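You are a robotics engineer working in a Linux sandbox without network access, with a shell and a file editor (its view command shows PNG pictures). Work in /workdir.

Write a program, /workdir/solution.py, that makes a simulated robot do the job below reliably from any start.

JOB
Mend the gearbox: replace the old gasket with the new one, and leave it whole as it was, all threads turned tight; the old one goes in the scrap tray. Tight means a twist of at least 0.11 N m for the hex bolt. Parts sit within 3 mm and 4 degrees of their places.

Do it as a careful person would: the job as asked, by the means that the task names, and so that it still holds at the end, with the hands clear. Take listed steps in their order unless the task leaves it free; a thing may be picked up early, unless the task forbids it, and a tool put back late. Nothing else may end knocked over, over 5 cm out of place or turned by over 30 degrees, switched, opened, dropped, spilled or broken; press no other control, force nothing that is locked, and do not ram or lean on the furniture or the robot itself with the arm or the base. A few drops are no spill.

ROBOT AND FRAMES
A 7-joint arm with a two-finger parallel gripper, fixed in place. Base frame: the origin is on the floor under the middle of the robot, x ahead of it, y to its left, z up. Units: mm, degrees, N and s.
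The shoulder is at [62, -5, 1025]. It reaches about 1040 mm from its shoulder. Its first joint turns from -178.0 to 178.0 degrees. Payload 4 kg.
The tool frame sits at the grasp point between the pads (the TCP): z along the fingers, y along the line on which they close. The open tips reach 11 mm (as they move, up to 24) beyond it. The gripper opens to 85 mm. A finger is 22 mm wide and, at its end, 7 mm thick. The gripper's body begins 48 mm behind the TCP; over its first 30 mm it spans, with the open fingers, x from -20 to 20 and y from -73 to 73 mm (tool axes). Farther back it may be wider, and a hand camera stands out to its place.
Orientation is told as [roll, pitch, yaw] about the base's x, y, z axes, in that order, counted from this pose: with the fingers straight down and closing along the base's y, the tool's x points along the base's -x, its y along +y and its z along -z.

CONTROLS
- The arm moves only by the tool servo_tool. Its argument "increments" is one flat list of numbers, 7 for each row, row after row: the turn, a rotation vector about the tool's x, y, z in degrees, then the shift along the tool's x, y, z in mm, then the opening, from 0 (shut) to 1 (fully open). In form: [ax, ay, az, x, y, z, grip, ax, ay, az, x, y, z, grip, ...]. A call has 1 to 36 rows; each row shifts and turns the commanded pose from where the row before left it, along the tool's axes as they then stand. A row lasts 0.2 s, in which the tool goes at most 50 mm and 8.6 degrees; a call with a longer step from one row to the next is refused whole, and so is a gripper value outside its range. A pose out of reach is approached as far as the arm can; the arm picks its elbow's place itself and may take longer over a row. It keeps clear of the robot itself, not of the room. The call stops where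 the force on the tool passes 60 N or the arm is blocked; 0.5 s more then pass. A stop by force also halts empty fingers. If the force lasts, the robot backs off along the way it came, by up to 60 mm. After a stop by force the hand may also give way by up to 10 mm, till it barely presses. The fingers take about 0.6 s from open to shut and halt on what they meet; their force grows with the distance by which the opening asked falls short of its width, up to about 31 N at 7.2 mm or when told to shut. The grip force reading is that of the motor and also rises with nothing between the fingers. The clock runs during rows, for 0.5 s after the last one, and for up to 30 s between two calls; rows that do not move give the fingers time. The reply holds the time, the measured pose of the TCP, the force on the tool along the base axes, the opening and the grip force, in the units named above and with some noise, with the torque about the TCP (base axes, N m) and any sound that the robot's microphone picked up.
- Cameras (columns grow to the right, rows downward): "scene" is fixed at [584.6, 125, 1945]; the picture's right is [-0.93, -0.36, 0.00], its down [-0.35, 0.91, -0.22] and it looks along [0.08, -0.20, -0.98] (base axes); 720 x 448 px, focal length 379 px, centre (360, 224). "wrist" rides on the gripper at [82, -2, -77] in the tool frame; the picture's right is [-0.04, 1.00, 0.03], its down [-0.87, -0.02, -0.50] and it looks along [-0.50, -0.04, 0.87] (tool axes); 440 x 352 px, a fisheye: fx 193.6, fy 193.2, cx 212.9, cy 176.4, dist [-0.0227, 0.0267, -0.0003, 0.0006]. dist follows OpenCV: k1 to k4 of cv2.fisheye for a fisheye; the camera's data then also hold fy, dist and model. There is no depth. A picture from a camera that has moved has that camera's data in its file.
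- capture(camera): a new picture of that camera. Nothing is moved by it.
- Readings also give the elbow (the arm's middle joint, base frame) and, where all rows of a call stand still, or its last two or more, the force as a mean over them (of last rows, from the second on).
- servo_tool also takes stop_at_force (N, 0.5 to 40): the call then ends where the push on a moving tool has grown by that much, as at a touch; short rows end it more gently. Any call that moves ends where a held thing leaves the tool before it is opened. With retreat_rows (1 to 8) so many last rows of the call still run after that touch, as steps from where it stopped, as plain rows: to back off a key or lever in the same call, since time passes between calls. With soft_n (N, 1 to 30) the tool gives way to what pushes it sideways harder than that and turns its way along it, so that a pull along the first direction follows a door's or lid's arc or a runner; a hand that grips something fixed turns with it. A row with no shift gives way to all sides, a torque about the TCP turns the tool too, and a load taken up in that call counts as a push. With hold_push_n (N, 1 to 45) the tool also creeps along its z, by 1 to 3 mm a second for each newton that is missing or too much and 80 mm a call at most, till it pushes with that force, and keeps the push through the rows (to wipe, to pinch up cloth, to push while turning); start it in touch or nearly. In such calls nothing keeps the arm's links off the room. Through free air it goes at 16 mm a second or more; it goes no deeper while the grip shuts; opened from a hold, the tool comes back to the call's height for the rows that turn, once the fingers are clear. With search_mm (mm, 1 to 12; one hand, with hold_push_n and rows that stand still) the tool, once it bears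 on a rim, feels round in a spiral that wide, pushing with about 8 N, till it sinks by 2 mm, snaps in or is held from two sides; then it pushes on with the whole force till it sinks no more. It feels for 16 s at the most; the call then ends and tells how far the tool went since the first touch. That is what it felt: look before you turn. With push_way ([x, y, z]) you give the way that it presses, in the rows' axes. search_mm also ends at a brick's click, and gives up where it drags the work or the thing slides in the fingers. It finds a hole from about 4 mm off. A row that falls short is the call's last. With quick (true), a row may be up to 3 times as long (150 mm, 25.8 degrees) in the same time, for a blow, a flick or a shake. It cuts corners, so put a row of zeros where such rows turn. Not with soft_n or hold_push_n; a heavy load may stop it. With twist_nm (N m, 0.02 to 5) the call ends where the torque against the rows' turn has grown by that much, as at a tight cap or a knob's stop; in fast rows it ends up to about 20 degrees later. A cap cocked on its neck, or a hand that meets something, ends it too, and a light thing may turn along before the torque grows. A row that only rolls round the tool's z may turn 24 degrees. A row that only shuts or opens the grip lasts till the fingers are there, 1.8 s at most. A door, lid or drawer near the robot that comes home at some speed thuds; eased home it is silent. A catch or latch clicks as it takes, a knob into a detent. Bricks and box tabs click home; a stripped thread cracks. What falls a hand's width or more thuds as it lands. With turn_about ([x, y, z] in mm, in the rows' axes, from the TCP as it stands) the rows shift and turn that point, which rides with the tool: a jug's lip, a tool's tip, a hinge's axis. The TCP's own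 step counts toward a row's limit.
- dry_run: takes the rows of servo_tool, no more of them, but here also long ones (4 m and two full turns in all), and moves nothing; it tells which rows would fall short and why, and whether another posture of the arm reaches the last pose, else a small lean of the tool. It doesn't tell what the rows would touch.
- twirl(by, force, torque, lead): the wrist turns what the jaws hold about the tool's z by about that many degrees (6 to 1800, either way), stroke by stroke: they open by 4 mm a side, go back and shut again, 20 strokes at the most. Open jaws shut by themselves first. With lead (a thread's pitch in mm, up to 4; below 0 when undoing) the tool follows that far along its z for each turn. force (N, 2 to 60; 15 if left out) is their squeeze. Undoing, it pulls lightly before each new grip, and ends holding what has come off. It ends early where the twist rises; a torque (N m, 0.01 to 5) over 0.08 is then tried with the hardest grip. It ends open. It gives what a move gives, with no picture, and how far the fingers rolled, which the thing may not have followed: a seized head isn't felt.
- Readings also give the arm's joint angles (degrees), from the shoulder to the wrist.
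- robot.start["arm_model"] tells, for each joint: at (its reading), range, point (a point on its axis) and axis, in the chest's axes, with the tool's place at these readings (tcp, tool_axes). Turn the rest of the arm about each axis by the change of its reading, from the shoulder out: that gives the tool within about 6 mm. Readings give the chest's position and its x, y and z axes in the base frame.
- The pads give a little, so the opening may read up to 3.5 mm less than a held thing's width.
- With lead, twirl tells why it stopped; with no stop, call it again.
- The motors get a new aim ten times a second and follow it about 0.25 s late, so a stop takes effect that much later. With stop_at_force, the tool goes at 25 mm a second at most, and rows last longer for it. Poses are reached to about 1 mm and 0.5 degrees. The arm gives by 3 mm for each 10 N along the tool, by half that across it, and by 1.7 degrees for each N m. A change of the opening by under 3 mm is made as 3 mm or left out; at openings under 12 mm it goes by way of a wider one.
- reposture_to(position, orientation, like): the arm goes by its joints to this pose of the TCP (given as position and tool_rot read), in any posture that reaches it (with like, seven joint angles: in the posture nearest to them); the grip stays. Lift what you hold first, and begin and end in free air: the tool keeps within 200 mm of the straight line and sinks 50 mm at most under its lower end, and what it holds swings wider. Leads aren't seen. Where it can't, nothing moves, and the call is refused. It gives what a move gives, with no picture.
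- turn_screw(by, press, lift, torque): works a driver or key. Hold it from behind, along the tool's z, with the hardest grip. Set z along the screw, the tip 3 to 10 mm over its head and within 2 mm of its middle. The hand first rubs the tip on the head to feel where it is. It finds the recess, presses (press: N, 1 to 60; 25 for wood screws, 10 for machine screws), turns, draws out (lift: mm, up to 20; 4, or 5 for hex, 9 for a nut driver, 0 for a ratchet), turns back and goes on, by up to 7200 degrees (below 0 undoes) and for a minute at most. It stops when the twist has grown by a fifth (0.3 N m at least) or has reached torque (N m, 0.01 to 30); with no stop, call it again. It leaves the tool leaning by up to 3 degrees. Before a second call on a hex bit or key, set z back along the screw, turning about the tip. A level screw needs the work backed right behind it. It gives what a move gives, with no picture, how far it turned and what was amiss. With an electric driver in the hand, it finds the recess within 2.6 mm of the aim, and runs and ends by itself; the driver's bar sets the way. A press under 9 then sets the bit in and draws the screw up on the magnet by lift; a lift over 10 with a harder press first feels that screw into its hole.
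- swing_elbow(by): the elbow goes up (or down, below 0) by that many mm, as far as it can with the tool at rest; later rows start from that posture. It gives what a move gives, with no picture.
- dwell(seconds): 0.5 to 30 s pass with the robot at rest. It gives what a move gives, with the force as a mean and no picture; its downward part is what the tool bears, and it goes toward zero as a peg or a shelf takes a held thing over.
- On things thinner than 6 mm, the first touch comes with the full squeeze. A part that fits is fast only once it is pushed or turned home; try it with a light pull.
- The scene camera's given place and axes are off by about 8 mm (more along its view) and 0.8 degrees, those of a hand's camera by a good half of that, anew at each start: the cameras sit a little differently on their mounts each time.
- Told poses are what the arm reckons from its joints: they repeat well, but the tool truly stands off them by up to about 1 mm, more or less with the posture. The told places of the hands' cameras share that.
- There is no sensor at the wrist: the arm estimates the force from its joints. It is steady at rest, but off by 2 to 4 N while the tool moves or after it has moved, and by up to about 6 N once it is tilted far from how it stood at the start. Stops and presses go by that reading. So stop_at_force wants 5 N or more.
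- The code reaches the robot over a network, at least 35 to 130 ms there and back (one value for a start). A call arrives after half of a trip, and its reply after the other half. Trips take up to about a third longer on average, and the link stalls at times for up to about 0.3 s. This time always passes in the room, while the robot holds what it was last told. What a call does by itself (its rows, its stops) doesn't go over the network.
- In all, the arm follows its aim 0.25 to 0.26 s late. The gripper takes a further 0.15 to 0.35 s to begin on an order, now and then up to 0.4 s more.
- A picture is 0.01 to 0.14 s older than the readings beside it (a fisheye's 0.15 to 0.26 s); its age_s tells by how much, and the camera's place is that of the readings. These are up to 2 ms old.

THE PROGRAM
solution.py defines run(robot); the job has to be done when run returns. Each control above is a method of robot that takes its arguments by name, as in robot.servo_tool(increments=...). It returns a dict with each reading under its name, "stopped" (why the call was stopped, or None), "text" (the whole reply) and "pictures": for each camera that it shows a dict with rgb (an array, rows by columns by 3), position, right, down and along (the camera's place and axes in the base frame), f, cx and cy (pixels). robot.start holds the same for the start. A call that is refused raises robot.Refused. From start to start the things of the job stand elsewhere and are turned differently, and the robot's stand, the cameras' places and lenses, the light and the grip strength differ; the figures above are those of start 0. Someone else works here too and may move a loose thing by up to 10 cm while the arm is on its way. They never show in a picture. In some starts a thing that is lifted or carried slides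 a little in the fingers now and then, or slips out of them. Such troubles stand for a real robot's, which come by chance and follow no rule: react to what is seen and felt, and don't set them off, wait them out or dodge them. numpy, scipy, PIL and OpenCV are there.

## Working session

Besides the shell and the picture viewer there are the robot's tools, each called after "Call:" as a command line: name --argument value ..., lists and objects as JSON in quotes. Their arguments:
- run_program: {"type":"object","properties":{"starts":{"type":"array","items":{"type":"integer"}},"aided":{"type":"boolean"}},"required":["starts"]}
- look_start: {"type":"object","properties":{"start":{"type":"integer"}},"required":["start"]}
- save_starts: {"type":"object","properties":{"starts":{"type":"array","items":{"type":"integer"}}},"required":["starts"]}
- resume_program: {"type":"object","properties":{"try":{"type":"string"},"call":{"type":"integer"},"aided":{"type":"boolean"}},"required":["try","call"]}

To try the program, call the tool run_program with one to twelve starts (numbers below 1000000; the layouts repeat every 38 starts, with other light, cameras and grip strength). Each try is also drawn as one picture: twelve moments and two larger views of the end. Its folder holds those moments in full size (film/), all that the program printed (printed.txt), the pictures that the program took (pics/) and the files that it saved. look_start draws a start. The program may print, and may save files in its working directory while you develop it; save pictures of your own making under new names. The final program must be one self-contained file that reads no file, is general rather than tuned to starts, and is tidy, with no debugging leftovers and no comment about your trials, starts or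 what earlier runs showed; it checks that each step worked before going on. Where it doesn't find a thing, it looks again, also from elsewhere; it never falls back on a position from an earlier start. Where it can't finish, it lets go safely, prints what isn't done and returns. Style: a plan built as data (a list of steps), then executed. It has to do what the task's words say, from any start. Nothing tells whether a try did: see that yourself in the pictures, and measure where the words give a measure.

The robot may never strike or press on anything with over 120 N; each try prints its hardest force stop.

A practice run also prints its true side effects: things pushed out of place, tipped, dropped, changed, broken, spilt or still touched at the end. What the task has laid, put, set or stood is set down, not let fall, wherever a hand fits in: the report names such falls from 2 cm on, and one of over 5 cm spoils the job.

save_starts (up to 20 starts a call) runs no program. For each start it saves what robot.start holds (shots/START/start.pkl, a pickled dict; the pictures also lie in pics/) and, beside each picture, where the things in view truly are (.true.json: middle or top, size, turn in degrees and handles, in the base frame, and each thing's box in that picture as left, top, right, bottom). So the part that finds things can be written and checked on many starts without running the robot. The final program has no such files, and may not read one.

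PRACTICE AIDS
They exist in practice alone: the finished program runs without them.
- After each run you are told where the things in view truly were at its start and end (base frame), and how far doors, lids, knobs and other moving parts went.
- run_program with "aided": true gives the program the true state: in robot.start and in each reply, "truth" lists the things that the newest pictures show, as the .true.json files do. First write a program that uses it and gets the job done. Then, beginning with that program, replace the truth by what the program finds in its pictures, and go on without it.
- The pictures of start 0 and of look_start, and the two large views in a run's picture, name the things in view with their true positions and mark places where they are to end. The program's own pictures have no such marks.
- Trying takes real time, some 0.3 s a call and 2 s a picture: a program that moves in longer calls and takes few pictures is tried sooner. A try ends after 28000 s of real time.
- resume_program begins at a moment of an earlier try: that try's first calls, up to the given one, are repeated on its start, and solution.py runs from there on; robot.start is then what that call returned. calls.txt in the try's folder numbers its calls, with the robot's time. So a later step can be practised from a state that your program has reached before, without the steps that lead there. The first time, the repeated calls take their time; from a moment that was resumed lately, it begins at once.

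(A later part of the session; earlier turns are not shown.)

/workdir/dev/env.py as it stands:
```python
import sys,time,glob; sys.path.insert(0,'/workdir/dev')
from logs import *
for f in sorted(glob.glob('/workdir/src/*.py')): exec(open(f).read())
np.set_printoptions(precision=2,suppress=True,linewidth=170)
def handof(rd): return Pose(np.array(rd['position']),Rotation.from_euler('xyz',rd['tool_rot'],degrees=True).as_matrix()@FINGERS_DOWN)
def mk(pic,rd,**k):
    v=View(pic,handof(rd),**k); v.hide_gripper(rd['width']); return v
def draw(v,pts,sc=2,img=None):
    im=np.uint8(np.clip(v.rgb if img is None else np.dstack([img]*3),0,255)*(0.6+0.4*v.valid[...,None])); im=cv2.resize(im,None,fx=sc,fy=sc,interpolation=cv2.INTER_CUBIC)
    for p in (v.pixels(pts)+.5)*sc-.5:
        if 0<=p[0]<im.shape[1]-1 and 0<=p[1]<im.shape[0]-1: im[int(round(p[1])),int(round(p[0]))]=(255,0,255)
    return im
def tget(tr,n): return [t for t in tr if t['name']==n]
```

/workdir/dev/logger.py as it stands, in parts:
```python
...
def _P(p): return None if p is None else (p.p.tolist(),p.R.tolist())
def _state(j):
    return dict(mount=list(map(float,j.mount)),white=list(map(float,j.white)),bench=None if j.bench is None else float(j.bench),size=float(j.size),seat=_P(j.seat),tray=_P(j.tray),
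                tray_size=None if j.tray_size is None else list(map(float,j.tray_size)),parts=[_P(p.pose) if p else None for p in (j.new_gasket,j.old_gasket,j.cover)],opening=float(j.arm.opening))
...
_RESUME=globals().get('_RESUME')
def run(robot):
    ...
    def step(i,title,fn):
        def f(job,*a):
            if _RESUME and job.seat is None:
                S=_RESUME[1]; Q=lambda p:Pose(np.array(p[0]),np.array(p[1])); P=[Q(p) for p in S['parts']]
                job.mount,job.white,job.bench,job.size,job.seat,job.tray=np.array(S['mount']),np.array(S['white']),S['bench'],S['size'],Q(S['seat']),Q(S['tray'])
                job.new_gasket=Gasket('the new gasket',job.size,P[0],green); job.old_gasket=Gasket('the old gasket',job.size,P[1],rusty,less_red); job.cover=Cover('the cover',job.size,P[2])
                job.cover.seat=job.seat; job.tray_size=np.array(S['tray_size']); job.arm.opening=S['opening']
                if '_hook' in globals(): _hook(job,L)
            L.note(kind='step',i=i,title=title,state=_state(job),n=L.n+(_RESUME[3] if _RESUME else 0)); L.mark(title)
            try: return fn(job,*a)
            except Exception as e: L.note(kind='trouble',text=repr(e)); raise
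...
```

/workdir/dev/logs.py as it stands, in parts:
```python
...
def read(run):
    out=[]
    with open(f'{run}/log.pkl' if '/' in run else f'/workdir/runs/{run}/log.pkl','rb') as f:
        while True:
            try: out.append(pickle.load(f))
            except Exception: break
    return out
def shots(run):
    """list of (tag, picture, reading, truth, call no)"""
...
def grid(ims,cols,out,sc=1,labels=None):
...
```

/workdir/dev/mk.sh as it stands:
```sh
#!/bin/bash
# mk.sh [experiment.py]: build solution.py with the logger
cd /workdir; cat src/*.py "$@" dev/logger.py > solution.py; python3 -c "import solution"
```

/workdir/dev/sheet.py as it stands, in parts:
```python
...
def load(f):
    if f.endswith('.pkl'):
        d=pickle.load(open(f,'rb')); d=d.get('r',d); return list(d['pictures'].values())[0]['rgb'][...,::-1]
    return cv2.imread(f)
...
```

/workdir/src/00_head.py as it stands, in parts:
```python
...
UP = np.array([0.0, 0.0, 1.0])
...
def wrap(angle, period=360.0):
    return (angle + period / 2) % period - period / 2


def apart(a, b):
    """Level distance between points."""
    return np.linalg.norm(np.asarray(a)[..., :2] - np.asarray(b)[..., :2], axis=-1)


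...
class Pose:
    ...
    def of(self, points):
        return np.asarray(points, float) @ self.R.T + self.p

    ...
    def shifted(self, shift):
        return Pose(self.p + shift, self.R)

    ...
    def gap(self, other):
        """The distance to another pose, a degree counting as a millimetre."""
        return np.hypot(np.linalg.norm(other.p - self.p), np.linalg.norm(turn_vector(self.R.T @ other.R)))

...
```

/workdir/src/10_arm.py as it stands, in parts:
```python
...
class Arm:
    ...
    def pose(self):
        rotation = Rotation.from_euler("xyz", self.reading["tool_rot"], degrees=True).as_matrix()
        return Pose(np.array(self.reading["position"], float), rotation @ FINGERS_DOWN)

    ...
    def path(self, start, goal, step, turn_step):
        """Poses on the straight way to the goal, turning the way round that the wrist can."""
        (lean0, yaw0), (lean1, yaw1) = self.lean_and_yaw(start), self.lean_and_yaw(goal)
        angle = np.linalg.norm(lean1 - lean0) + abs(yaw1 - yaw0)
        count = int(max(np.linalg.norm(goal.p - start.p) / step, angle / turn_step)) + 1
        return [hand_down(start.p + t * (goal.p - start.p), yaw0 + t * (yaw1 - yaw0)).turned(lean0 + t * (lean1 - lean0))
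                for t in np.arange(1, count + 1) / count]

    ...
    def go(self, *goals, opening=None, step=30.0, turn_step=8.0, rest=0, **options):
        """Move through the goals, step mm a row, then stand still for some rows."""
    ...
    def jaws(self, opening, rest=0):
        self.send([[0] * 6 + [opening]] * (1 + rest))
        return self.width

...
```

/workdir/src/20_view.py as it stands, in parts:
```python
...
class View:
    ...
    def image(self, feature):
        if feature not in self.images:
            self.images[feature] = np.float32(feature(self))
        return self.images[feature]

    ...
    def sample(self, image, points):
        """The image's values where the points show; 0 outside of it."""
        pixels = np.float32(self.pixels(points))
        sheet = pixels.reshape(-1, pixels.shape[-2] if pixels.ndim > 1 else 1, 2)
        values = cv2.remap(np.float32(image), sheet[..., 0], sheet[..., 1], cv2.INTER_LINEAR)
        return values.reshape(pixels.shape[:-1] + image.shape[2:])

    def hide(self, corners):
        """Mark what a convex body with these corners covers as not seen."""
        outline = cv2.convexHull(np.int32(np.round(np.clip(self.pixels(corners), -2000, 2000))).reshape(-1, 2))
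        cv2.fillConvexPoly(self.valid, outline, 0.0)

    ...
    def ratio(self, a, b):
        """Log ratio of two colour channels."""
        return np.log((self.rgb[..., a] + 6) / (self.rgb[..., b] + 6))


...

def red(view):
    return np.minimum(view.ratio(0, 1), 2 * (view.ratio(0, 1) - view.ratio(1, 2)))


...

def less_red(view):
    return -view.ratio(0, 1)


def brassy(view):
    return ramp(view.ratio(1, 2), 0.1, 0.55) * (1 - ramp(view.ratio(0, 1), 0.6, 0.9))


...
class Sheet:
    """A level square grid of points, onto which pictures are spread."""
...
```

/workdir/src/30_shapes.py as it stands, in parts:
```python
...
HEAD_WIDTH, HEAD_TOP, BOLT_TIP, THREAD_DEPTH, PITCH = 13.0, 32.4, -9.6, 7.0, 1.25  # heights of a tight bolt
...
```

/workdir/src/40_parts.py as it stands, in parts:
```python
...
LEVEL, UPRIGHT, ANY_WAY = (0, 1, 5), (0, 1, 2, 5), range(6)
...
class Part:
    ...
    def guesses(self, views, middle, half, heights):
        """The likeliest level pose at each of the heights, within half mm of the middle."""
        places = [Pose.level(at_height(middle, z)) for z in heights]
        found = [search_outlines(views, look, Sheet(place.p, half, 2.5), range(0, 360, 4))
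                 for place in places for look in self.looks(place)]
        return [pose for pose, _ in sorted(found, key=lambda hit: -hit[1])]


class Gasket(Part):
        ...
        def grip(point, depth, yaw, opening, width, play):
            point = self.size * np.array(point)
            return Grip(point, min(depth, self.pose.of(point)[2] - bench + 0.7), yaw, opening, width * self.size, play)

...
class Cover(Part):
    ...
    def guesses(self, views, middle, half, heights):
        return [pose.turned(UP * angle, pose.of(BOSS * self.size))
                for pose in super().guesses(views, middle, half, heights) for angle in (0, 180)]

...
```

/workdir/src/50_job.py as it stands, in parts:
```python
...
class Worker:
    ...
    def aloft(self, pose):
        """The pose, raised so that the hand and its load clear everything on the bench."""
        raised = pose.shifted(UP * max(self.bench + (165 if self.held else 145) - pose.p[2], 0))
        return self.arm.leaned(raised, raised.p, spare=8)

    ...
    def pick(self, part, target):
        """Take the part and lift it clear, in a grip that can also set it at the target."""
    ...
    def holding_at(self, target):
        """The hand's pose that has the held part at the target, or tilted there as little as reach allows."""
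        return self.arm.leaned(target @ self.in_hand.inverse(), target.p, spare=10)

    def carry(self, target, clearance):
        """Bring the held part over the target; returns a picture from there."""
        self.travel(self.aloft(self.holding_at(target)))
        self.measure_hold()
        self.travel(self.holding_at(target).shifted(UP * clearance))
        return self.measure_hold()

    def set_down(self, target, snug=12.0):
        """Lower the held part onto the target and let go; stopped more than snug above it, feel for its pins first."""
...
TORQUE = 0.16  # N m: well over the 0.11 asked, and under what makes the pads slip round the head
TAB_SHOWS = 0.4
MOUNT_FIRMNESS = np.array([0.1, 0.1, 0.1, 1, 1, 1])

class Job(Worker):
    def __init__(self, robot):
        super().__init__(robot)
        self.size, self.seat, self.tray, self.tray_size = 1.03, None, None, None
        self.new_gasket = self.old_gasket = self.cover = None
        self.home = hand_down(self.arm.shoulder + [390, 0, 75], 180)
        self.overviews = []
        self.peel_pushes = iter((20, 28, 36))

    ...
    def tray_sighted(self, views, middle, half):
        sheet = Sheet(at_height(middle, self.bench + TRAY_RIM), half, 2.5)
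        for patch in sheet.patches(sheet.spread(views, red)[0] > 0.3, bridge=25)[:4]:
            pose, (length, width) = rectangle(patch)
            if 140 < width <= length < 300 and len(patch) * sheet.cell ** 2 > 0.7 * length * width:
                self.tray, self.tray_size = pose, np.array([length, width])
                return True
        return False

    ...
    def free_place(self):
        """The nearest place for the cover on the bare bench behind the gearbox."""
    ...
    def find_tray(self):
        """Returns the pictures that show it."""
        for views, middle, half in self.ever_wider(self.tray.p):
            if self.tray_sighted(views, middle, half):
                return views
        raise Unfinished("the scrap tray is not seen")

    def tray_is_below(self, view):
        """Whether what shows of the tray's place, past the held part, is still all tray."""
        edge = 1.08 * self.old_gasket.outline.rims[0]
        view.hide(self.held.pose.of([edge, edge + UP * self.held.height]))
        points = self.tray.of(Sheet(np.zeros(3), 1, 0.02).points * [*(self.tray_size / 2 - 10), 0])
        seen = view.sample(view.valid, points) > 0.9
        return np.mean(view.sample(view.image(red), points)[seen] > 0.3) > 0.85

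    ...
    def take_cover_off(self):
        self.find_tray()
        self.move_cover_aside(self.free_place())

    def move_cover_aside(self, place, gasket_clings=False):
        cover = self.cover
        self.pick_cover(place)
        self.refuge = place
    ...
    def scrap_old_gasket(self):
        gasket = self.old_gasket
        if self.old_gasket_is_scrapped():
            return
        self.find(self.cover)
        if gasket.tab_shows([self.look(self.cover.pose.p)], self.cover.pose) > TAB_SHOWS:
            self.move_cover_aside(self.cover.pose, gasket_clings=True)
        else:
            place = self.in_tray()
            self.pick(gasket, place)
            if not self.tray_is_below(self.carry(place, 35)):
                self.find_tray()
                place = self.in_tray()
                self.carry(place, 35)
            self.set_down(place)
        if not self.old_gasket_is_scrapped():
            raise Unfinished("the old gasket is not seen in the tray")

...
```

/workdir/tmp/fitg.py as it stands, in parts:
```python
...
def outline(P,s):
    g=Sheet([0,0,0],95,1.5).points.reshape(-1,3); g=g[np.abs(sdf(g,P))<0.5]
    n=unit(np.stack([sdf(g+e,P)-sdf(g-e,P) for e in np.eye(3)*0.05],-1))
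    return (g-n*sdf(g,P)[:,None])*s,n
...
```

```bash
cd /workdir && python3 dev/trace.py 046_start116 'put the' | cut -c1-140 | grep -v "sh 0.[0-4]" | grep -vE "w 8[45]" | awk 'NR>14' | head -90; for s in 66 70; do python3 dev/trace.py 046_start$s 'take the cover|put the old' | cut -c1-140 | grep -B5 -A7 "left the tool"| grep -v fit; done
```

```text
203 cap ('old g', [811, -106, 804], -52, 3) ('hex b', [856, 35, 806], 16, 80)
205 cap ('old g', [811, -106, 804], -52, 3) ('hex b', [872, -82, 820], -107, 0)
207 cap ('hex b', [856, 35, 806], 16, 80) ('old g', [811, -106, 804], -52, 3)
    fit the old gasket v2 f6 sh 0.97 moved 5.5 tilt 3.5 err [-0.5 -0.7 -1.3] -0.3 ttilt 3
209 cap ('old g', [811, -106, 804], -52, 3) ('hex b', [872, -82, 820], -107, 0)
211 cap ('old g', [811, -106, 804], -52, 3) ('hex b', [872, -82, 820], -107, 0)
    fit the old gasket v2 f6 sh 0.96 moved 1.0 tilt 3.0 err [-0.4 -0.4 -0.8] -0.3 ttilt 3
212 servo 686.6 [757.6, -127.8, 857.3] [   0    0 -142] F [1 0 1] w 36.3   
213 cap ('old g', [811, -106, 804], -52, 3) ('hex b', [872, -82, 820], -107, 0)
    fit the old gasket v1 f3 sh 0.92 moved 0.2 tilt 3.0 err [-0.2 -0.6 -0.8] -0.3 ttilt 3
214 servo 688.3 [757.3, -128.5, 840.7] [   0    0 -142] F [0 0 1] w 36.3   
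215 servo 690.9 [757.6, -128.5, 834.9] [   0    0 -142] F [0 0 2] w 36.3 stopped in row 9: the force on the tool changed by as much a  
216 servo 692.6 [757.7, -128.7, 834.9] [   0    0 -142] F [0 0 2] w 36.3 stopped in row 6: the force on the tool changed by as much a  
     lower 10.0
217 servo 693.5 [757.9, -128.7, 834.9] [   0    0 -142] F [0 0 1] w 36.3   
218 servo 694.8 [757.7, -127.8, 856.7] [   0    0 -142] F [ 0  0 -1] w 36.3   
     trouble Unfinished('the old gasket could not be gripped')
## 9 put the old gasket in the scrap tray @ 218
220 cap ('old g', [811, -106, 804], -52, 3) ('hex b', [872, -82, 820], -107, 0)
222 cap ('old g', [811, -106, 804], -52, 3) ('hex b', [872, -82, 820], -107, 0)
     tray_sighted 1.0
     old_gasket_is_scrapped 0.0
224 cap ('hex b', [872, -82, 820], -107, 0) ('side ', [939, -38, 820], -2, 0)
226 cap ('hex b', [872, -82, 820], -107, 0) ('side ', [939, -38, 820], -2, 0)
    fit the cover v2 f6 sh 0.76 moved 1.8 tilt 0.4 err [-0.1 -0.7 -0.8] -0.6 ttilt 0
228 cap ('hex b', [872, -82, 820], -107, 0) ('side ', [939, -38, 820], -2, 0)
230 cap ('hex b', [872, -82, 820], -107, 0) ('side ', [939, -38, 820], -2, 0)
    fit the cover v2 f6 sh 0.71 moved 1.1 tilt 1.1 err [-0.5 -0.8 -1.1] -0.7 ttilt 0
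232 cap ('hex b', [872, -82, 820], -107, 0) ('side ', [939, -38, 820], -2, 0)
     tab_shows -0.1
233 servo 735.1 [792.7, -134.8, 857.1] [  3  -5 -42] F [ 1  0 -1] w 17.6   
234 cap ('old g', [811, -106, 804], -52, 3) ('hex b', [872, -82, 820], -107, 0)
    fit the old gasket v1 f3 sh 0.89 moved 0.4 tilt 3.0 err [ 0.2 -0.5 -0.8] -0.2 ttilt 3
235 servo 736.5 [792.6, -134.6, 838.5] [  3  -5 -42] F [ 1  0 -2] w 17.6   
236 servo 739.2 [793.1, -134.9, 825.0] [  3  -5 -42] F [-1 -1  0] w 17.6   
     lower -0.4
237 servo 740.4 [793.0, -134.8, 824.9] [  3  -5 -42] F [-1 -1  0] w 7.4   
238 servo 742.7 [793.1, -134.8, 857.3] [  3  -5 -42] F [-1  0 -2] w 7.4   
239 servo 746.5 [673.9, -278.6, 962.6] [  5  -8 -94] F [1 1 0] w 7.4   
240 cap ('old g', [708, -275, 942], -103, 1) ('hex b', [872, -82, 820], -107, 0)
    fit the old gasket v1 f6 sh 0.85 moved 1.6 tilt 1.0 err [0.1 0.2 0.4] -0.0 ttilt 1
241 servo 748.8 [673.2, -279.1, 857.2] [  5  -8 -94] F [ 0  0 -2] w 7.4   
242 cap ('old g', [708, -276, 838], -103, 0) ('side ', [939, -38, 820], -2, 0)
    fit the old gasket v1 f6 sh 0.94 moved 0.6 tilt 0.3 err [-0.5  0.6 -0.8] 0.0 ttilt 0
     tray_is_below 0.0
243 servo 755.7 [680.9, -295.1, 994.3] [ -9  -2 108] F [ 0  0 -1] w 7.4   
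244 cap ('old g', [656, -310, 969], 97, 12) ('hex b', [872, -82, 820], -107, 0)
245 servo 760.5 [705.9, -252.1, 996.4] [  10   -2 -154] F [-2 -1  0] w 7.4   
246 cap ('old g', [728, -280, 981], -163, 9) ('hex b', [872, -82, 820], -107, 0)
     tray_sighted 1.0
247 servo 763.9 [673.4, -278.9, 963.1] [  5  -8 -94] F [1 1 0] w 7.4   
248 cap ('old g', [708, -276, 945], -104, 3) ('hex b', [872, -82, 820], -107, 0)
    fit the old gasket v1 f6 sh 0.86 moved 3.4 tilt 2.6 err [-0.6  0.4 -0.5] 0.2 ttilt 3
249 servo 766.2 [674.1, -279.8, 857.3] [  3  -6 -93] F [ 0  0 -1] w 7.4   
250 cap ('old g', [708, -276, 838], -103, 1) ('side ', [939, -38, 820], -2, 0)
    fit the old gasket v1 f6 sh 0.95 moved 0.7 tilt 0.7 err [-0.4  0.  -0.6] -0.2 ttilt 1
251 servo 767.5 [674.2, -278.5, 854.2] [  2  -6 -93] F [ 0  0 -1] w 7.4   
252 servo 772.5 [674.0, -279.0, 828.5] [  2  -6 -93] F [ 0  0 -1] w 7.4 stopped in row 22: the force on the tool changed by as much   
253 servo 774.1 [673.9, -278.9, 828.6] [  2  -6 -93] F [ 1  0 -2] w 7.4 stopped in row 5: the force on the tool changed by as much a  
     lower 5.5
254 servo 775.2 [674.5, -279.7, 828.7] [  2  -6 -93] F [ 0  0 -1] w 17.6   
255 servo 777.2 [674.0, -279.2, 858.5] [  2  -6 -93] F [ 0  1 -1] w 17.6   
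257 cap ('old g', [708, -275, 804], -103, 0) ('hex b', [872, -82, 820], -107, 0)
259 cap ('old g', [708, -275, 804], -103, 0) ('hex b', [872, -82, 820], -107, 0)
     tray_sighted 1.0
    fit the old gasket v2 f6 sh 0.97 moved 1.9 tilt 0.1 err [-0.5 -0.6  0.2] -0.2 ttilt 0
     old_gasket_is_scrapped 1.0
## 11 put the cover back @ 278
279 servo 835.3 [927.3, -41.5, 880.9] [  0  30 178] F [ 2  0 -3] w 67.9   
280 cap ('side ', [939, -38, 820], -2, 0) ('hex b', [872, -82, 820], -107, 0)
    fit the cover v1 f3 sh 0.80 moved 0.8 tilt 1.1 err [-0.5 -0.1 -1.1] -1.2 ttilt 0
281 servo 836.7 [926.9, -39.9, 867.0] [  0  30 177] F [ 1  0 -2] w 67.9   
282 servo 839.9 [927.2, -40.3, 849.1] [  0  30 177] F [ 0 -1 -2] w 67.9   
     lower 0.1
283 servo 841.9 [927.2, -40.6, 849.1] [  0  30 177] F [ 1 -1 -2] w 40.6   
284 servo 844.1 [926.8, -40.7, 880.4] [  0  30 177] F [ 0  0 -8] w 40.6   
285 servo 849.5 [690.8, -7.6, 962.6] [ 0 31 86] F [ 0 -1 -4] w 40.6   
286 cap ('side ', [694, -20, 933], -93, 1) ('hex b', [726, -75, 926], -93, 1)
    fit the cover v1 f6 sh 1.00 moved 3.2 tilt 2.0 err [-0.2 -0.4 -1.7] 0.7 ttilt 1
287 servo 851.4 [690.3, -7.8, 927.7] [ 0 29 86] F [ 1  0 -4] w 40.6   
288 cap ('side ', [693, -19, 898], -93, 1) ('new g', [681, -19, 854], -93, 0)
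    fit the cover v1 f6 sh 0.97 moved 0.6 tilt 0.2 err [-0.5 -0.6 -1.8] -0.2 ttilt 1
289 servo 852.6 [690.9, -7.6, 924.8] [ 0 29 86] F [ 1  0 -4] w 40.6   
290 servo 856.6 [690.8, -7.4, 904.9] [ 0 29 86] F [ 0 -1 -3] w 40.6 stopped in row 17: the force on the tool changed by as much   
     lower -0.7
291 servo 857.9 [691.0, -7.5, 905.2] [ 0 29 86] F [1 0 0] w 67.9   
292 servo 859.9 [691.1, -7.6, 934.7] [ 0 29 86] F [ 0  0 -2] w 67.9   
294 cap ('side ', [693, -19, 875], -93, 0) ('hex b', [650, -71, 874], 151, 0)
296 cap ('side ', [693, -19, 875], -93, 0) ('hex b', [651, 48, 874], 162, 0)
    fit the cover v2 f6 sh 0.78 moved 0.8 tilt 0.6 err [ 0.2 -0.5 -1.4] -0.4 ttilt 0
162 servo 560.4 [520.1, -27.5, 891.8] [  0   0 175] F [0 1 2] w 36.5   
163 servo 563.2 [520.7, -27.4, 876.6] [  0   0 175] F [2 2 3] w 36.5   
     lower 0.5
164 servo 564.6 [520.7, -27.3, 876.5] [  0   0 175] F [2 2 3] w 22.7   
165 servo 566.7 [520.7, -27.0, 906.5] [  0   0 175] F [ 2  1 -1] w 0.0 stopped in row 8: the held thing left the tool; the commande  
     trouble Unfinished('the old gasket slipped out of the fingers')
166 servo 568.1 [520.7, -26.8, 906.5] [  0   0 175] F [ 1  1 -1] w 25.0   
## 9 put the old gasket in the scrap tray @ 166
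167 servo 572.0 [638.5, -288.3, 998.7] [ -3  -7 106] F [1 2 0] w 85.1   
168 cap ('hex b', [688, -101, 825], -119, 0) ('old g', [574, -47, 858], -95, 0)
169 servo 576.8 [660.9, -253.5, 999.9] [   4   -7 -155] F [1 2 0] w 85.1   
170 cap ('hex b', [688, -101, 825], -119, 0) ('old g', [574, -47, 858], -95, 0)
125 servo 446.8 [550.5, 58.5, 909.3] [ 0  0 91] F [0 0 0] w 68.4   
126 servo 449.9 [551.3, 58.6, 891.0] [ 0  0 91] F [-1 -2  2] w 68.4   
     lower -0.4
127 servo 452.0 [550.8, 58.5, 891.1] [ 0  0 91] F [-1 -1  2] w 39.6   
128 servo 453.4 [551.2, 58.4, 912.0] [ 0  0 91] F [-2 -1 -2] w 0.0 stopped in row 6: the held thing left the tool; the commande  
     trouble Unfinished('the cover slipped out of the fingers')
129 servo 454.6 [551.2, 58.5, 912.1] [ 0  0 91] F [-2 -1 -2] w 24.7   
## 8 take the cover off @ 129
130 servo 458.2 [620.9, -209.1, 982.5] [  0 -10 113] F [-1  0 -1] w 85.2   
131 cap ('hex b', [589, 2, 863], -90, 0) ('hex b', [516, 1, 863], 149, 0)
132 servo 462.9 [651.7, -167.3, 983.7] [   0  -10 -147] F [-2 -1  0] w 85.2   
133 cap ('hex b', [589, 2, 863], -90, 0) ('hex b', [516, 1, 863], 149, 0)
```

```bash
cd /workdir && cat > tmp/t16.py <<'E'
exec(open('/workdir/dev/env.py').read())
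ims=[];lab=[]
for run,ns in (('046_start114',(134,150,152)),('046_start116',(134,242,257))):
    L=read(run); st=[kw['state'] for n,kw,r in L if n=='note' and kw['kind']=='step' and kw['i']==9][0]; print(st['white'],st['tray_size'])
    for s in [s for s in shots(run) if s[4] in ns]:
        v=mk(s[1],s[2],mount=np.array(st['mount']),white=np.array(st['white']))
        ims+=[s[1]['rgb'],np.uint8(np.clip(v.image(red)*400,0,255)),np.uint8(np.clip(v.image(less_red)*160+200,0,255))]; lab+=[f'{run} {s[4]}','red','less']
        print(s[4],s[1]['rgb'][120:130,215:225].mean((0,1)),v.image(red)[120:130,215:225].mean())
grid(ims,6,'tmp/a.png',0.6,lab)
E
python3 tmp/t16.py
```

```text
[169.80859375, 152.9765625, 136.5] [209.27459716796875, 186.85232543945312]
134 [209.24 215.8  197.34] -0.21912651
150 [189.46  91.29  55.85] 0.49185315
152 [199.27 119.61  89.14] 0.38912025
[143.5625, 136.71875, 117.8916015625] [212.9253387451172, 173.61801147460938]
134 [198.71 212.56 177.91] -0.29162607
242 [163.07  62.72  25.79] 0.40323874
257 [187.57  75.48  33.66] 0.4505494
```

View /workdir/tmp/a.png

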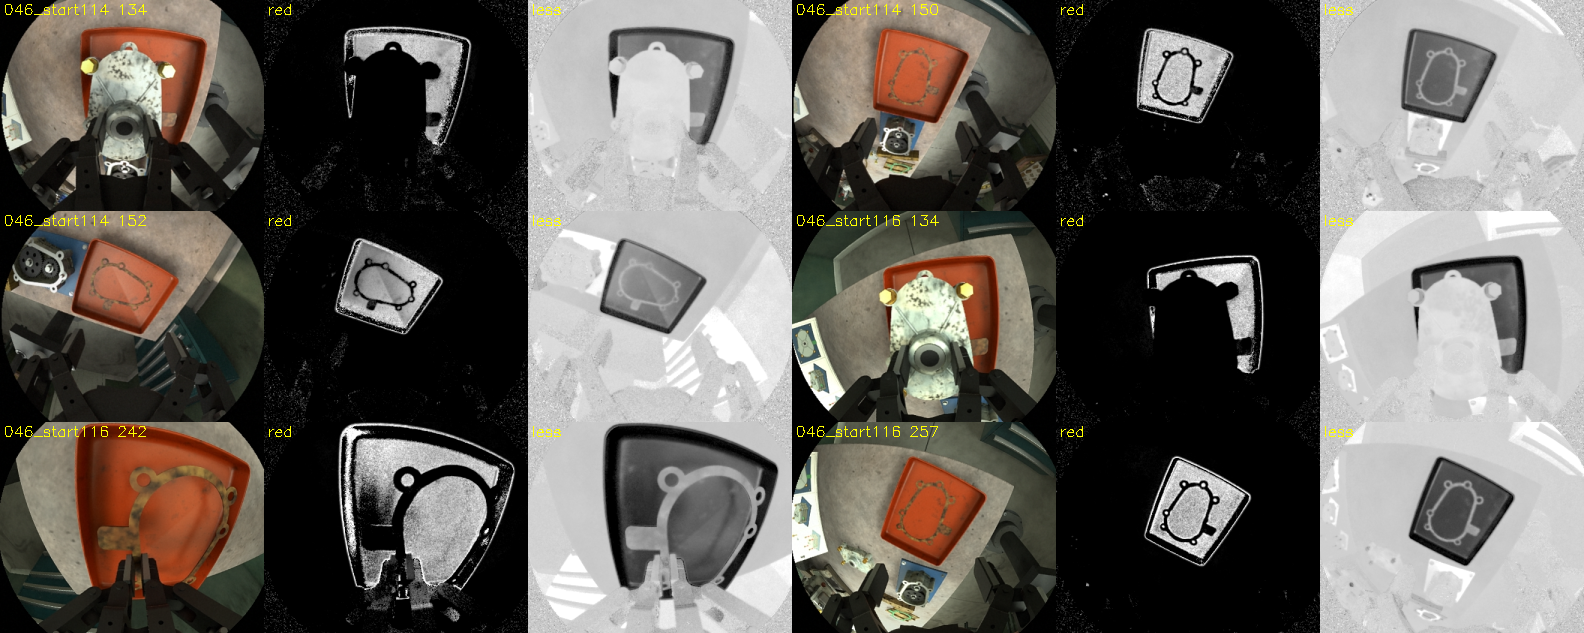

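```bash
cd /workdir && cat tmp/t4.py; cat > tmp/t17.py <<'E'
exec(open('/workdir/dev/env.py').read())
import os,pickle
runs=[os.path.basename(r) for r in sorted(glob.glob('runs/0*')) if os.path.basename(r)[:3] in sys.argv[1:]]
D=[]
for run in runs:
    L=read(run); st=[kw['state'] for n,kw,r in L if n=='note' and kw['kind']=='step' and kw['i']>=9]
    if not st: continue
    st=st[0]; S=shots(run)
    e=[s for s in S if s[0]=='take the cover off'][:2]; f=[s for s in S if s[0].startswith('put the old')][:2]; g=[s for s in S if s[0].startswith('inspect')][1:3]
    o=[s for s in S if s[0].startswith('find the')][:2]
    below=[];last=None
    for n,kw,r in L:
        if n=='capture': pic=(list(r['pictures'].values())[0],last); fits=[]
        elif n=='note' and kw['kind']=='fit': fits.append(kw)
        elif n=='note' and kw['kind']=='tray_is_below': below.append((pic,max(fits,key=lambda k:k['share'])))
        elif n not in('note','mark') and 'position' in r: last=r
    D.append((run,st,e,f,g,o,below))
pickle.dump(D,open('tmp/trays.pkl','wb'))
E
python3 tmp/t17.py 034 038 043 046
cat > tmp/t14.py <<'E'
exec(open('/workdir/dev/env.py').read())
import pickle
from multiprocessing import Pool
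D=pickle.load(open('tmp/trays.pkl','rb'))
Q=lambda p:Pose(np.array(p[0]),np.array(p[1]))
def d2(view): return -2*view.ratio(0,1)
def d15(view): return -1.5*view.ratio(0,1)
def d3(view): return -1.5*(view.ratio(0,1)-0.5*view.ratio(1,2))
def red2(view): return np.minimum(view.ratio(0, 1), 2 * view.ratio(0, 1) - 1.2*view.ratio(1, 2))
def one(d):
    cv2.setNumThreads(1)
    run,st,e,f,g,o,below=d; out=run; K=dict(mount=np.array(st['mount']),white=np.array(st['white'])); tray=Q(st['tray'])
    for S in (e,f):
        views=[mk(s[1],s[2],**K) for s in S]
        t=tget(S[0][3],'old gasket'); inside=bool(t) and apart(t[0]['centre'],tray.p)<60
        out+=' | in ' if inside else ' | out'
        for f in (d15,d2,d3):
            g=Gasket('g',st['size'],None,f)
            q=g.guesses(views,tray.p,60,[st['bench']+5.5])[0]
            p,sh=g.fit(views,q,ANY_WAY,0.3)
            out+=' %.2f'%(sh)
    for (pic,rd),fit in below[:1]:
        v=mk(pic,rd,**K); edge=1.08*g.outline.rims[0]; v.hide(Q(fit['pose']).of([edge,edge+UP*(HEAD_TOP if 'cover' in fit['name'] else 0)]))
        pts=tray.of(Sheet(np.zeros(3),1,0.02).points*[*(np.array(st['tray_size'])/2-10),0]); seen=v.sample(v.valid,pts)>0.9
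        out+=' | below '+' '.join('%.2f'%np.mean(v.sample(v.image(f),pts)[seen]>0.3) for f in (red,red2))
    views=[mk(s[1],s[2],**K) for s in o]; pts=tray.of(Sheet(np.zeros(3),70,3).points)
    out+=' | survey '+' '.join('%.2f'%np.percentile(np.mean([v.sample(v.image(f),pts) for v in views],0),15) for f in (red,red2))
    return out
with Pool(2) as P:
    for o in P.map(one,D): print(o)
E
time python3 tmp/t14.py
```

```text
exec(open('/workdir/dev/env.py').read())
from multiprocessing import Pool
cv2.setNumThreads(1)
class R: pass
LOG=[]
_so=search_outlines
def search_outlines(v,o,*a):
    r=_so(v,o,*a)
    if len(o)==3: LOG.append('sc %.2f'%r[1])
    return r
_fo=fit_outlines
def fit_outlines(v,o,*a):
    r=_fo(v,o,*a)
    if len(o)==3: LOG.append('sh %.2f'%r[1])
    return r
exec(os.environ.get('X','')) if (os:=__import__('os')) else 0
runs=[a for a in sys.argv[1:] if a!='-v'] or [f'012_start{s}' for s in range(1,7)]+[f'019_start{s}' for s in (7,8,9,10,12,20,21,24)]
def one(run):
    global it
    LOG.clear()
    L=read(run); S=shots(run); r=R(); r.start=L[0][2]; j=Job(r); it=iter(S); V=[]
    def nxt(*a,**k):
        tag,p,rd,tr,n=next(it); V.append(mk(p,rd,mount=j.mount,white=j.white)); return V[-1]
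    j.overview=lambda sides:[nxt() for _ in sides]; j.look=nxt
    TT=sum((s[3] for s in S[:10]),[]); T=lambda n:tget(TT,n)[0]
    try:
        t0=time.process_time(); j.survey(); t1=time.process_time(); c=T('side cover'); s=c['size'][0]/155.8
        F=Pose.level([*c['centre'][:2],(c['centre'][2]+sum(c['foot_top_z']))/3-20*s],c['yaw']).nudged([-5.75*s,-3.2*s,0,0,0,0]); e0=j.seat.p-F.p
        j.calibrate(); t2=time.process_time()
        if not run.startswith('012'): it=iter([x for x in S if x[0].startswith('measure')])
        j.measure_gearbox(); 
        return np.r_[j.seat.p-F.p,wrap(j.seat.yaw-F.yaw),100*(j.size-s)],' '.join(map(str,(run,np.round(e0),'seat',np.round(j.seat.p-F.p,1),round(j.seat.yaw-F.yaw,1),'s %.3f %.3f'%(j.size,s),'mount',np.round(j.mount,1),*LOG,'tab %.2f %.2f'%(j.old_gasket.tab_shows(V[-4:],j.seat),j.old_gasket.tab_shows(V[-4:],j.seat.turned(UP*180))),np.round([t1-t0,t2-t1,time.process_time()-t2]))))
    except Unfinished as e: return np.zeros(5),f'{run} {e} {LOG}'
with Pool(7) as p: out=p.map(one,runs)
if '-v' in sys.argv: print(*[o[1] for o in out],sep='\n')
E=np.array([o[0] for o in out]); print('mean',E.mean(0),'std',E.std(0))
034_start11 | out 0.11 0.15 0.13 | in  1.00 1.00 1.00 | below 1.00 1.00 | survey 0.86 0.86
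034_start30 | out 0.10 0.17 0.12 | in  0.99 0.99 1.00 | below 1.00 1.00 | survey 0.98 0.98
038_start12 | out 0.06 0.08 0.08 | in  1.00 1.00 1.00 | below 1.00 1.00 | survey 0.69 0.69
038_start13 | out 0.03 0.05 0.10 | out 0.07 0.10 0.07 | below 1.00 1.00 | survey 0.91 0.91
038_start14 | out 0.07 0.09 0.05 | in  0.99 1.00 0.99 | below 1.00 1.00 | survey 0.81 0.81
038_start22 | out 0.10 0.11 0.11 | in  0.99 1.00 1.00 | below 1.00 1.00 | survey 0.39 0.39
038_start33 | out 0.06 0.12 0.06 | out 0.10 0.13 0.06 | below 0.98 1.00 | survey 0.81 0.81
038_start37 | out 0.15 0.27 0.23 | out 0.16 0.27 0.15 | below 1.00 1.00 | survey 0.71 0.71
043_start15 | out 0.05 0.06 0.05 | in  1.00 1.00 0.99 | below 1.00 1.00 | survey 0.62 0.62
043_start16 | out 0.16 0.18 0.05 | in  0.99 1.00 0.99 | below 0.87 1.00 | survey 0.60 0.60
043_start17 | out 0.09 0.16 0.09 | out 0.09 0.16 0.11 | below 1.00 1.00 | survey 0.67 0.67
043_start18 | out 0.05 0.07 0.06 | out 0.05 0.08 0.03 | below 1.00 1.00 | survey 0.69 0.69
043_start19 | out 0.13 0.09 0.09 | in  1.00 1.00 1.00 | below 1.00 1.00 | survey 0.75 0.75
043_start23 | out 0.09 0.11 0.04 | in  1.00 1.00 1.00 | below 0.96 1.00 | survey 0.58 0.58
043_start25 | out 0.00 0.03 0.00 | in  0.99 0.99 1.00 | below 1.00 1.00 | survey 0.48 0.48
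043_start37 | out 0.10 0.25 0.18 | in  1.00 1.00 1.00 | below 1.00 1.00 | survey 0.71 0.71
046_start114 | out 0.06 0.11 0.06 | in  0.84 0.93 0.96 | below 0.87 1.00 | survey 0.44 0.58
046_start115 | out 0.07 0.09 0.07 | out 0.07 0.09 0.07 | below 1.00 1.00 | survey 0.75 0.75
046_start116 | out 0.11 0.13 0.07 | out 0.10 0.13 0.11 | below 0.66 1.00 | survey 0.36 0.68
046_start64 | out 0.06 0.11 0.08 | in  0.99 0.99 1.00 | below 1.00 1.00 | survey 0.84 0.84
046_start65 | out 0.07 0.12 0.09 | in  0.96 0.98 0.98 | below 0.99 1.00 | survey 0.76 0.76
046_start66 | out 0.08 0.09 0.06 | out 0.16 0.17 0.07 | below 1.00 1.00 | survey 0.58 0.58
046_start67 | out 0.05 0.06 0.05 | out 0.06 0.08 0.06 | below 0.96 0.96 | survey 0.52 0.52
046_start69 | out 0.04 0.08 0.05 | in  0.99 0.99 1.00 | below 1.00 1.00 | survey 0.57 0.57
046_start70 | out 0.18 0.24 0.16 | in  0.97 0.97 0.99 | below 1.00 1.00 | survey 0.77 0.77
046_start72 | out 0.18 0.21 0.20 | out 0.09 0.07 0.06 | below 1.00 1.00 | survey 0.87 0.87
046_start73 | out 0.17 0.21 0.08 | in  0.99 0.99 1.00 | below 1.00 1.00 | survey 0.74 0.74
046_start74 | out 0.07 0.08 0.03 | in  0.99 1.00 1.00 | below 1.00 1.00 | survey 0.71 0.71
real	0m22.538s
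user	0m34.625s
sys	0m0.571s
```

```bash
cd /workdir && python3 - <<'E'
def sub(f,a,b,n=1):
    s=open(f).read(); assert s.count(a)==n,(f,a,s.count(a)); open(f,'w').write(s.replace(a,b))
V,J='src/20_view.py','src/50_job.py'
sub(V,'''def red(view):
    return np.minimum(view.ratio(0, 1), 2 * (view.ratio(0, 1) - view.ratio(1, 2)))
''','''def less_red(view):
    return 1.1 * view.ratio(1, 2) - 2 * view.ratio(0, 1)


def red(view):
    return np.minimum(view.ratio(0, 1), -less_red(view))
''')
sub(V,'''def less_red(view):
    return -view.ratio(0, 1)


''','')
sub(J,"red)[0] > 0.3,","red)[0] > TRAY_RED,")
sub(J,"[seen] > 0.3) > 0.85","[seen] > TRAY_RED) > 0.85")
sub(J,"TAB_SHOWS = 0.4\n","TAB_SHOWS, TRAY_RED = 0.4, 0.25\n")
E
cat > tmp/t18.py <<'E'
exec(open('/workdir/dev/env.py').read())
import pickle
D=pickle.load(open('tmp/trays.pkl','rb'))
class J(Job):
    def __init__(s): pass
for run,st,e,f,g,o,below in D:
    out=run; K=dict(mount=np.array(st['mount']),white=np.array(st['white']))
    t=[t for s in e+o for t in s[3] if t['name'].startswith('scrap')][0]; c=np.array(t.get('centre',t.get('top')))
    for S,mid,half in ((o,[722,0,0],600),(e,c,230),(f,c,230)):
        views=[mk(s[1],s[2],**K) for s in S]; out+=' |'
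        for TRAY_RED in (0.2,0.25,0.3):
            j=J(); j.bench=st['bench']
            out+=' %2.0f,%2.0f'%(apart(j.tray.p,c),wrap(j.tray.yaw-t['yaw'],180)) if j.tray_sighted(views,mid,half) else ' -----'
    print(out)
E
python3 tmp/t18.py
```

```text
034_start11 | 13,-0 13,-0 13,-0 |  2, 0  2, 0  2, 0 |  2, 0  1, 0  2, 0
034_start30 |  2,-0  2,-0  2,-0 |  1,-0  1,-0  1,-0 |  1,-0  1,-0  1,-0
038_start12 |  9,-0 10, 0 10, 0 |  1, 0  1, 0  1, 0 |  1, 0  1, 0  1, 0
038_start13 |  4, 1  4,-0  4,-0 |  1,-0  1, 0  1,-0 |  1,-0  1,-0  1,-0
038_start14 |  8,-0  8,-0  9,-0 |  2,-0  1,-0  1,-0 |  1,-0  1,-0  1,-0
038_start22 | 11,-0 12,-0 11,-0 |  1,-0  1,-1  0,-1 |  1,-0  1,-1  1,-1
038_start33 | 12, 0 12,-0 12,-0 |  1,-0  1,-0  1,-0 |  1, 0  1,-0  1, 0
038_start37 |  5,-0  5,-0  5,-0 |  1,-0  1,-0  1,-0 |  1,-0  1,-1  1,-0
043_start15 |  6,-1  6,-1  6,-1 |  1,-1  2,-1  2,-1 |  2,-1  2,-1  2,-1
043_start16 | 11, 0 12,-0 11, 0 |  2,-0  1,-0  2,-0 |  2,-0  2,-0  2,-0
043_start17 |  5, 0  5,-0  5,-0 |  1,-0  1,-0  1,-0 |  1,-0  1,-0  1,-0
043_start18 |  9, 1  9, 1  9, 0 |  1,-0  1,-0  1,-0 |  1,-0  1,-0  1,-0
043_start19 |  7, 1  7, 1  7, 1 |  1, 0  1, 0  1, 0 |  1, 0  1, 0  1, 0
043_start23 |  9, 1  7, 1  7, 1 |  1, 1  1, 1  0, 1 |  1, 1  1, 1  0, 1
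043_start25 |  5, 0  5,-0  5,-0 |  1,-0  1,-0  1,-0 |  1,-0  1,-0  1,-0
043_start37 |  5,-0  6,-0  6,-0 |  1,-0  1,-0  1,-0 |  1,-0  1,-0  1,-1
046_start114 |  6,-0  6,-0  6,-0 |  1,-0  1,-0  1,-0 |  2,-0  2,-0  2,-0
046_start115 |  6, 0  6, 0  7,-0 |  1,-0  1,-0  1,-0 |  1,-0  1,-0  1,-0
046_start116 |  4, 0  3, 0  3, 0 |  1,-0  1,-0  1,-0 |  0,-0  1,-0  0,-0
046_start64 |  9,-0  9, 0  8,-0 |  1, 0  1, 0  2, 0 |  1, 0  2, 0  2, 0
046_start65 |  5, 0  6, 0  5, 0 |  1, 0  1, 0  1, 0 |  1, 0  2, 0  1, 0
046_start66 |  9,-0  9,-0  9,-0 |  1,-1  1,-0  1,-1 |  1,-0  1,-1  0,-0
046_start67 |  3, 0  4, 0  4, 0 |  2,-0  2,-0  2,-0 |  2,-0  2,-0  2,-0
046_start69 |  8,-0  7,-0  8,-0 |  1,-1  1,-0  2,-0 |  2,-1  2,-0  2,-1
046_start70 |  5, 0  5, 0  5, 0 |  2, 0  2, 0  2, 0 |  2, 0  2, 1  2, 1
046_start72 |  6,-0  7,-0  6,-0 |  0, 0  0, 0  0, 0 |  0, 0  0, 0  0, 0
046_start73 |  3,-0  4,-0  5,-0 |  0, 0  1, 0  0, 0 |  0, 0  0, 0  0, 0
046_start74 |  6, 0  6, 1  7, 1 |  1, 0  0, 1  0, 1 |  1, 0  1, 1  0, 1
```

```bash
cd /workdir && python3 - <<'E'
def sub(f,a,b,n=1):
    s=open(f).read(); assert s.count(a)==n,(f,a,s.count(a)); open(f,'w').write(s.replace(a,b))
J='src/50_job.py'
sub(J,"self.size, self.seat, self.tray, self.tray_size = 1.03, None, None, None","self.size = 1.03\n        self.seat = self.tray = self.tray_size = self.aside = None")
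sub(J,'''        self.find_tray()
        self.move_cover_aside(self.free_place())

    def move_cover_aside(self, place, gasket_clings=False):
        cover = self.cover
''','''        self.aside = self.aside or self.free_place()
        if self.cover.lost or self.cover.pose.gap(self.aside) > 20:
            self.find_tray()
            self.move_cover_aside()

    def move_cover_aside(self, gasket_clings=False):
        cover, place = self.cover, self.aside
''')
sub(J,"self.move_cover_aside(self.cover.pose, gasket_clings=True)","self.move_cover_aside(gasket_clings=True)")
sub('dev/logger.py',"tray=_P(j.tray),","tray=_P(j.tray),aside=_P(j.aside),")
sub('dev/logger.py',"job.cover.seat=job.seat;","job.cover.seat=job.seat; job.aside=Q(S['aside']) if S.get('aside') else (P[2] if _RESUME[0]>8 else None);")
E
cat > tmp/t19.py <<'E'
exec(open('/workdir/dev/env.py').read())
import os
for run in [os.path.basename(r) for r in sorted(glob.glob('runs/0*')) if os.path.basename(r)[:3] in sys.argv[1:]]:
    on=False; out=[]; rolls=[]; feels=[]
    for n,kw,r in read(run):
        if n=='note' and kw['kind']=='step': on=kw['title']=='put the cover back'; late=kw['i']>=11
        if n=='twirl': rolls.append(int(r['fingers rolled']))
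        if n=='note' and kw['kind']=='feel_top' and late: feels.append(round(kw['left'],1))
        if on and n=='servo_tool' and r['width']>30 and r['width']<45 and (kw.get('stop_at_force')==6 or 'search_mm' in kw): out.append(r['position'][2])
        if on and n=='note' and kw['kind']=='lower' and out and isinstance(out[-1],float): out=[str(round(z-out[-1]+kw['left'],1)) if isinstance(z,float) else z for z in out]
    print(run,out,rolls,feels)
E
python3 tmp/t19.py 034 038 043 046
cat > tmp/ex22.py <<'E'

def _drop(job):
    g=job.new_gasket; job._home=g.pose
    job.pick(g,job.seat); a=job.aloft(job.arm.aim); b=job.aloft(job.holding_at(job.seat)); way=job.arm.path(a,b,30,8)
    t=0.25+0.35*((job.seat.p[0]*7.3)%1); print('t',t)
    job.arm.go(a,way[int(t*len(way))]); job.arm.jaws(30); job.held.pose=job.arm.pose@job.in_hand; job.held=None; g.lost=True
def _again(job):
    g=job.new_gasket
    job.pick(g,job.seat); print('grip',job.grip.point,job.grip.yaw,job.arm.width)
    job.carry(job.seat.shifted(UP*45),18); print('carried',job.arm.width,g.pose.tilt)
    job.carry(job._home,18); job.set_down(job._home)
PLAN=PLAN[:4]+[('drop',_drop),('again',_again)]+PLAN[-1:]
ATTEMPTS=2
E
dev/mk.sh tmp/ex22.py
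```

```text
034_start11 ['1.3'] [-310, -310, -310, -310, 61, 72, 73, 73] []
034_start13 [] [-310, -310, -310, -310] []
034_start22 [] [-310, -310, -310, -310] []
034_start30 ['0.6'] [-670, -670, -670, -310, 512, 506, 512, 507] []
038_start12 ['0.6'] [11, 2, 58, 3] []
038_start13 [] [] []
038_start14 ['2.7'] [322, 342, 322, 342] []
038_start22 ['2.9'] [163, 119, 122, 151] []
038_start33 ['9.7', '2.0'] [0, 0, 0, 0, 0, 0] []
038_start37 [] [] []
043_start15 [] [] []
043_start16 ['1.1'] [42, 32, 42, 61] [-0.3, 1.3, 1.3, 1.3, 1.2]
043_start17 ['1.9'] [393, 403, 444, 403] [0.1, 1.0, 1.0, 1.1, 1.2]
043_start18 ['1.5'] [37, 1, 21, 2] [-0.1, 0.9, 1.0, 0.8, 0.9]
043_start19 ['1.9'] [151, 181, 173, 191] [-0.2, 0.8, 0.7, 0.6, 0.7]
043_start23 ['0.1'] [42, 88, 31, 41] [0.1, 1.0, 1.0, 0.7, 0.7]
043_start25 ['0.7'] [472, 476, 467, 460] [-0.2, 0.7, 0.8, 0.8, 0.8]
043_start37 ['5.7', '1.5'] [2, 98, 42, 42] [0.1, 1.0, 1.1, 1.3, 1.2]
046_start114 [] [] []
046_start115 ['0.4'] [720, 150, 720, 147, 720, 152, 720, 120] [-0.2, 0.9, 0.9, 0.8, 0.9]
046_start116 ['-0.7'] [] [0.0]
046_start64 ['2.4', '1.8'] [605, 616, 605, 616] [0.3, 1.1, 0.8, 0.9, 0.9]
046_start65 ['2.2', '2.0'] [126, 94, 99, 131] [-0.1, 0.9, 0.9, 0.7, 0.8]
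046_start66 ['3.4', '0.1'] [720, 100, 720, 95, 720, 100, 720, 95] [-0.1, 0.6, 0.6, 0.7, 0.5]
046_start67 ['-0.1'] [445, 480, 496, 481] [0.1, 1.1, 1.1, 1.0, 1.0]
046_start69 ['0.9'] [579, 522, 523, 522] [-0.1, 0.8, 1.0, 0.9, 0.8]
046_start70 ['3.9', '3.8', '0.3'] [589, 571, 593, 607] [0.3, 0.9, 0.9, 0.8, 1.0]
046_start72 ['1.0'] [245, 265, 271, 265] [-0.3, 0.7, 0.6, 0.5, 0.8]
046_start73 ['1.5'] [291, 274, 290, 285] [0.0, 1.0, 0.9, 0.8, 0.9]
046_start74 ['6.9', '3.8', '1.2'] [720, 171, 720, 151, 720, 209, 720, 204] [0.1, 1.1, 1.1, 1.1, 1.1]
```

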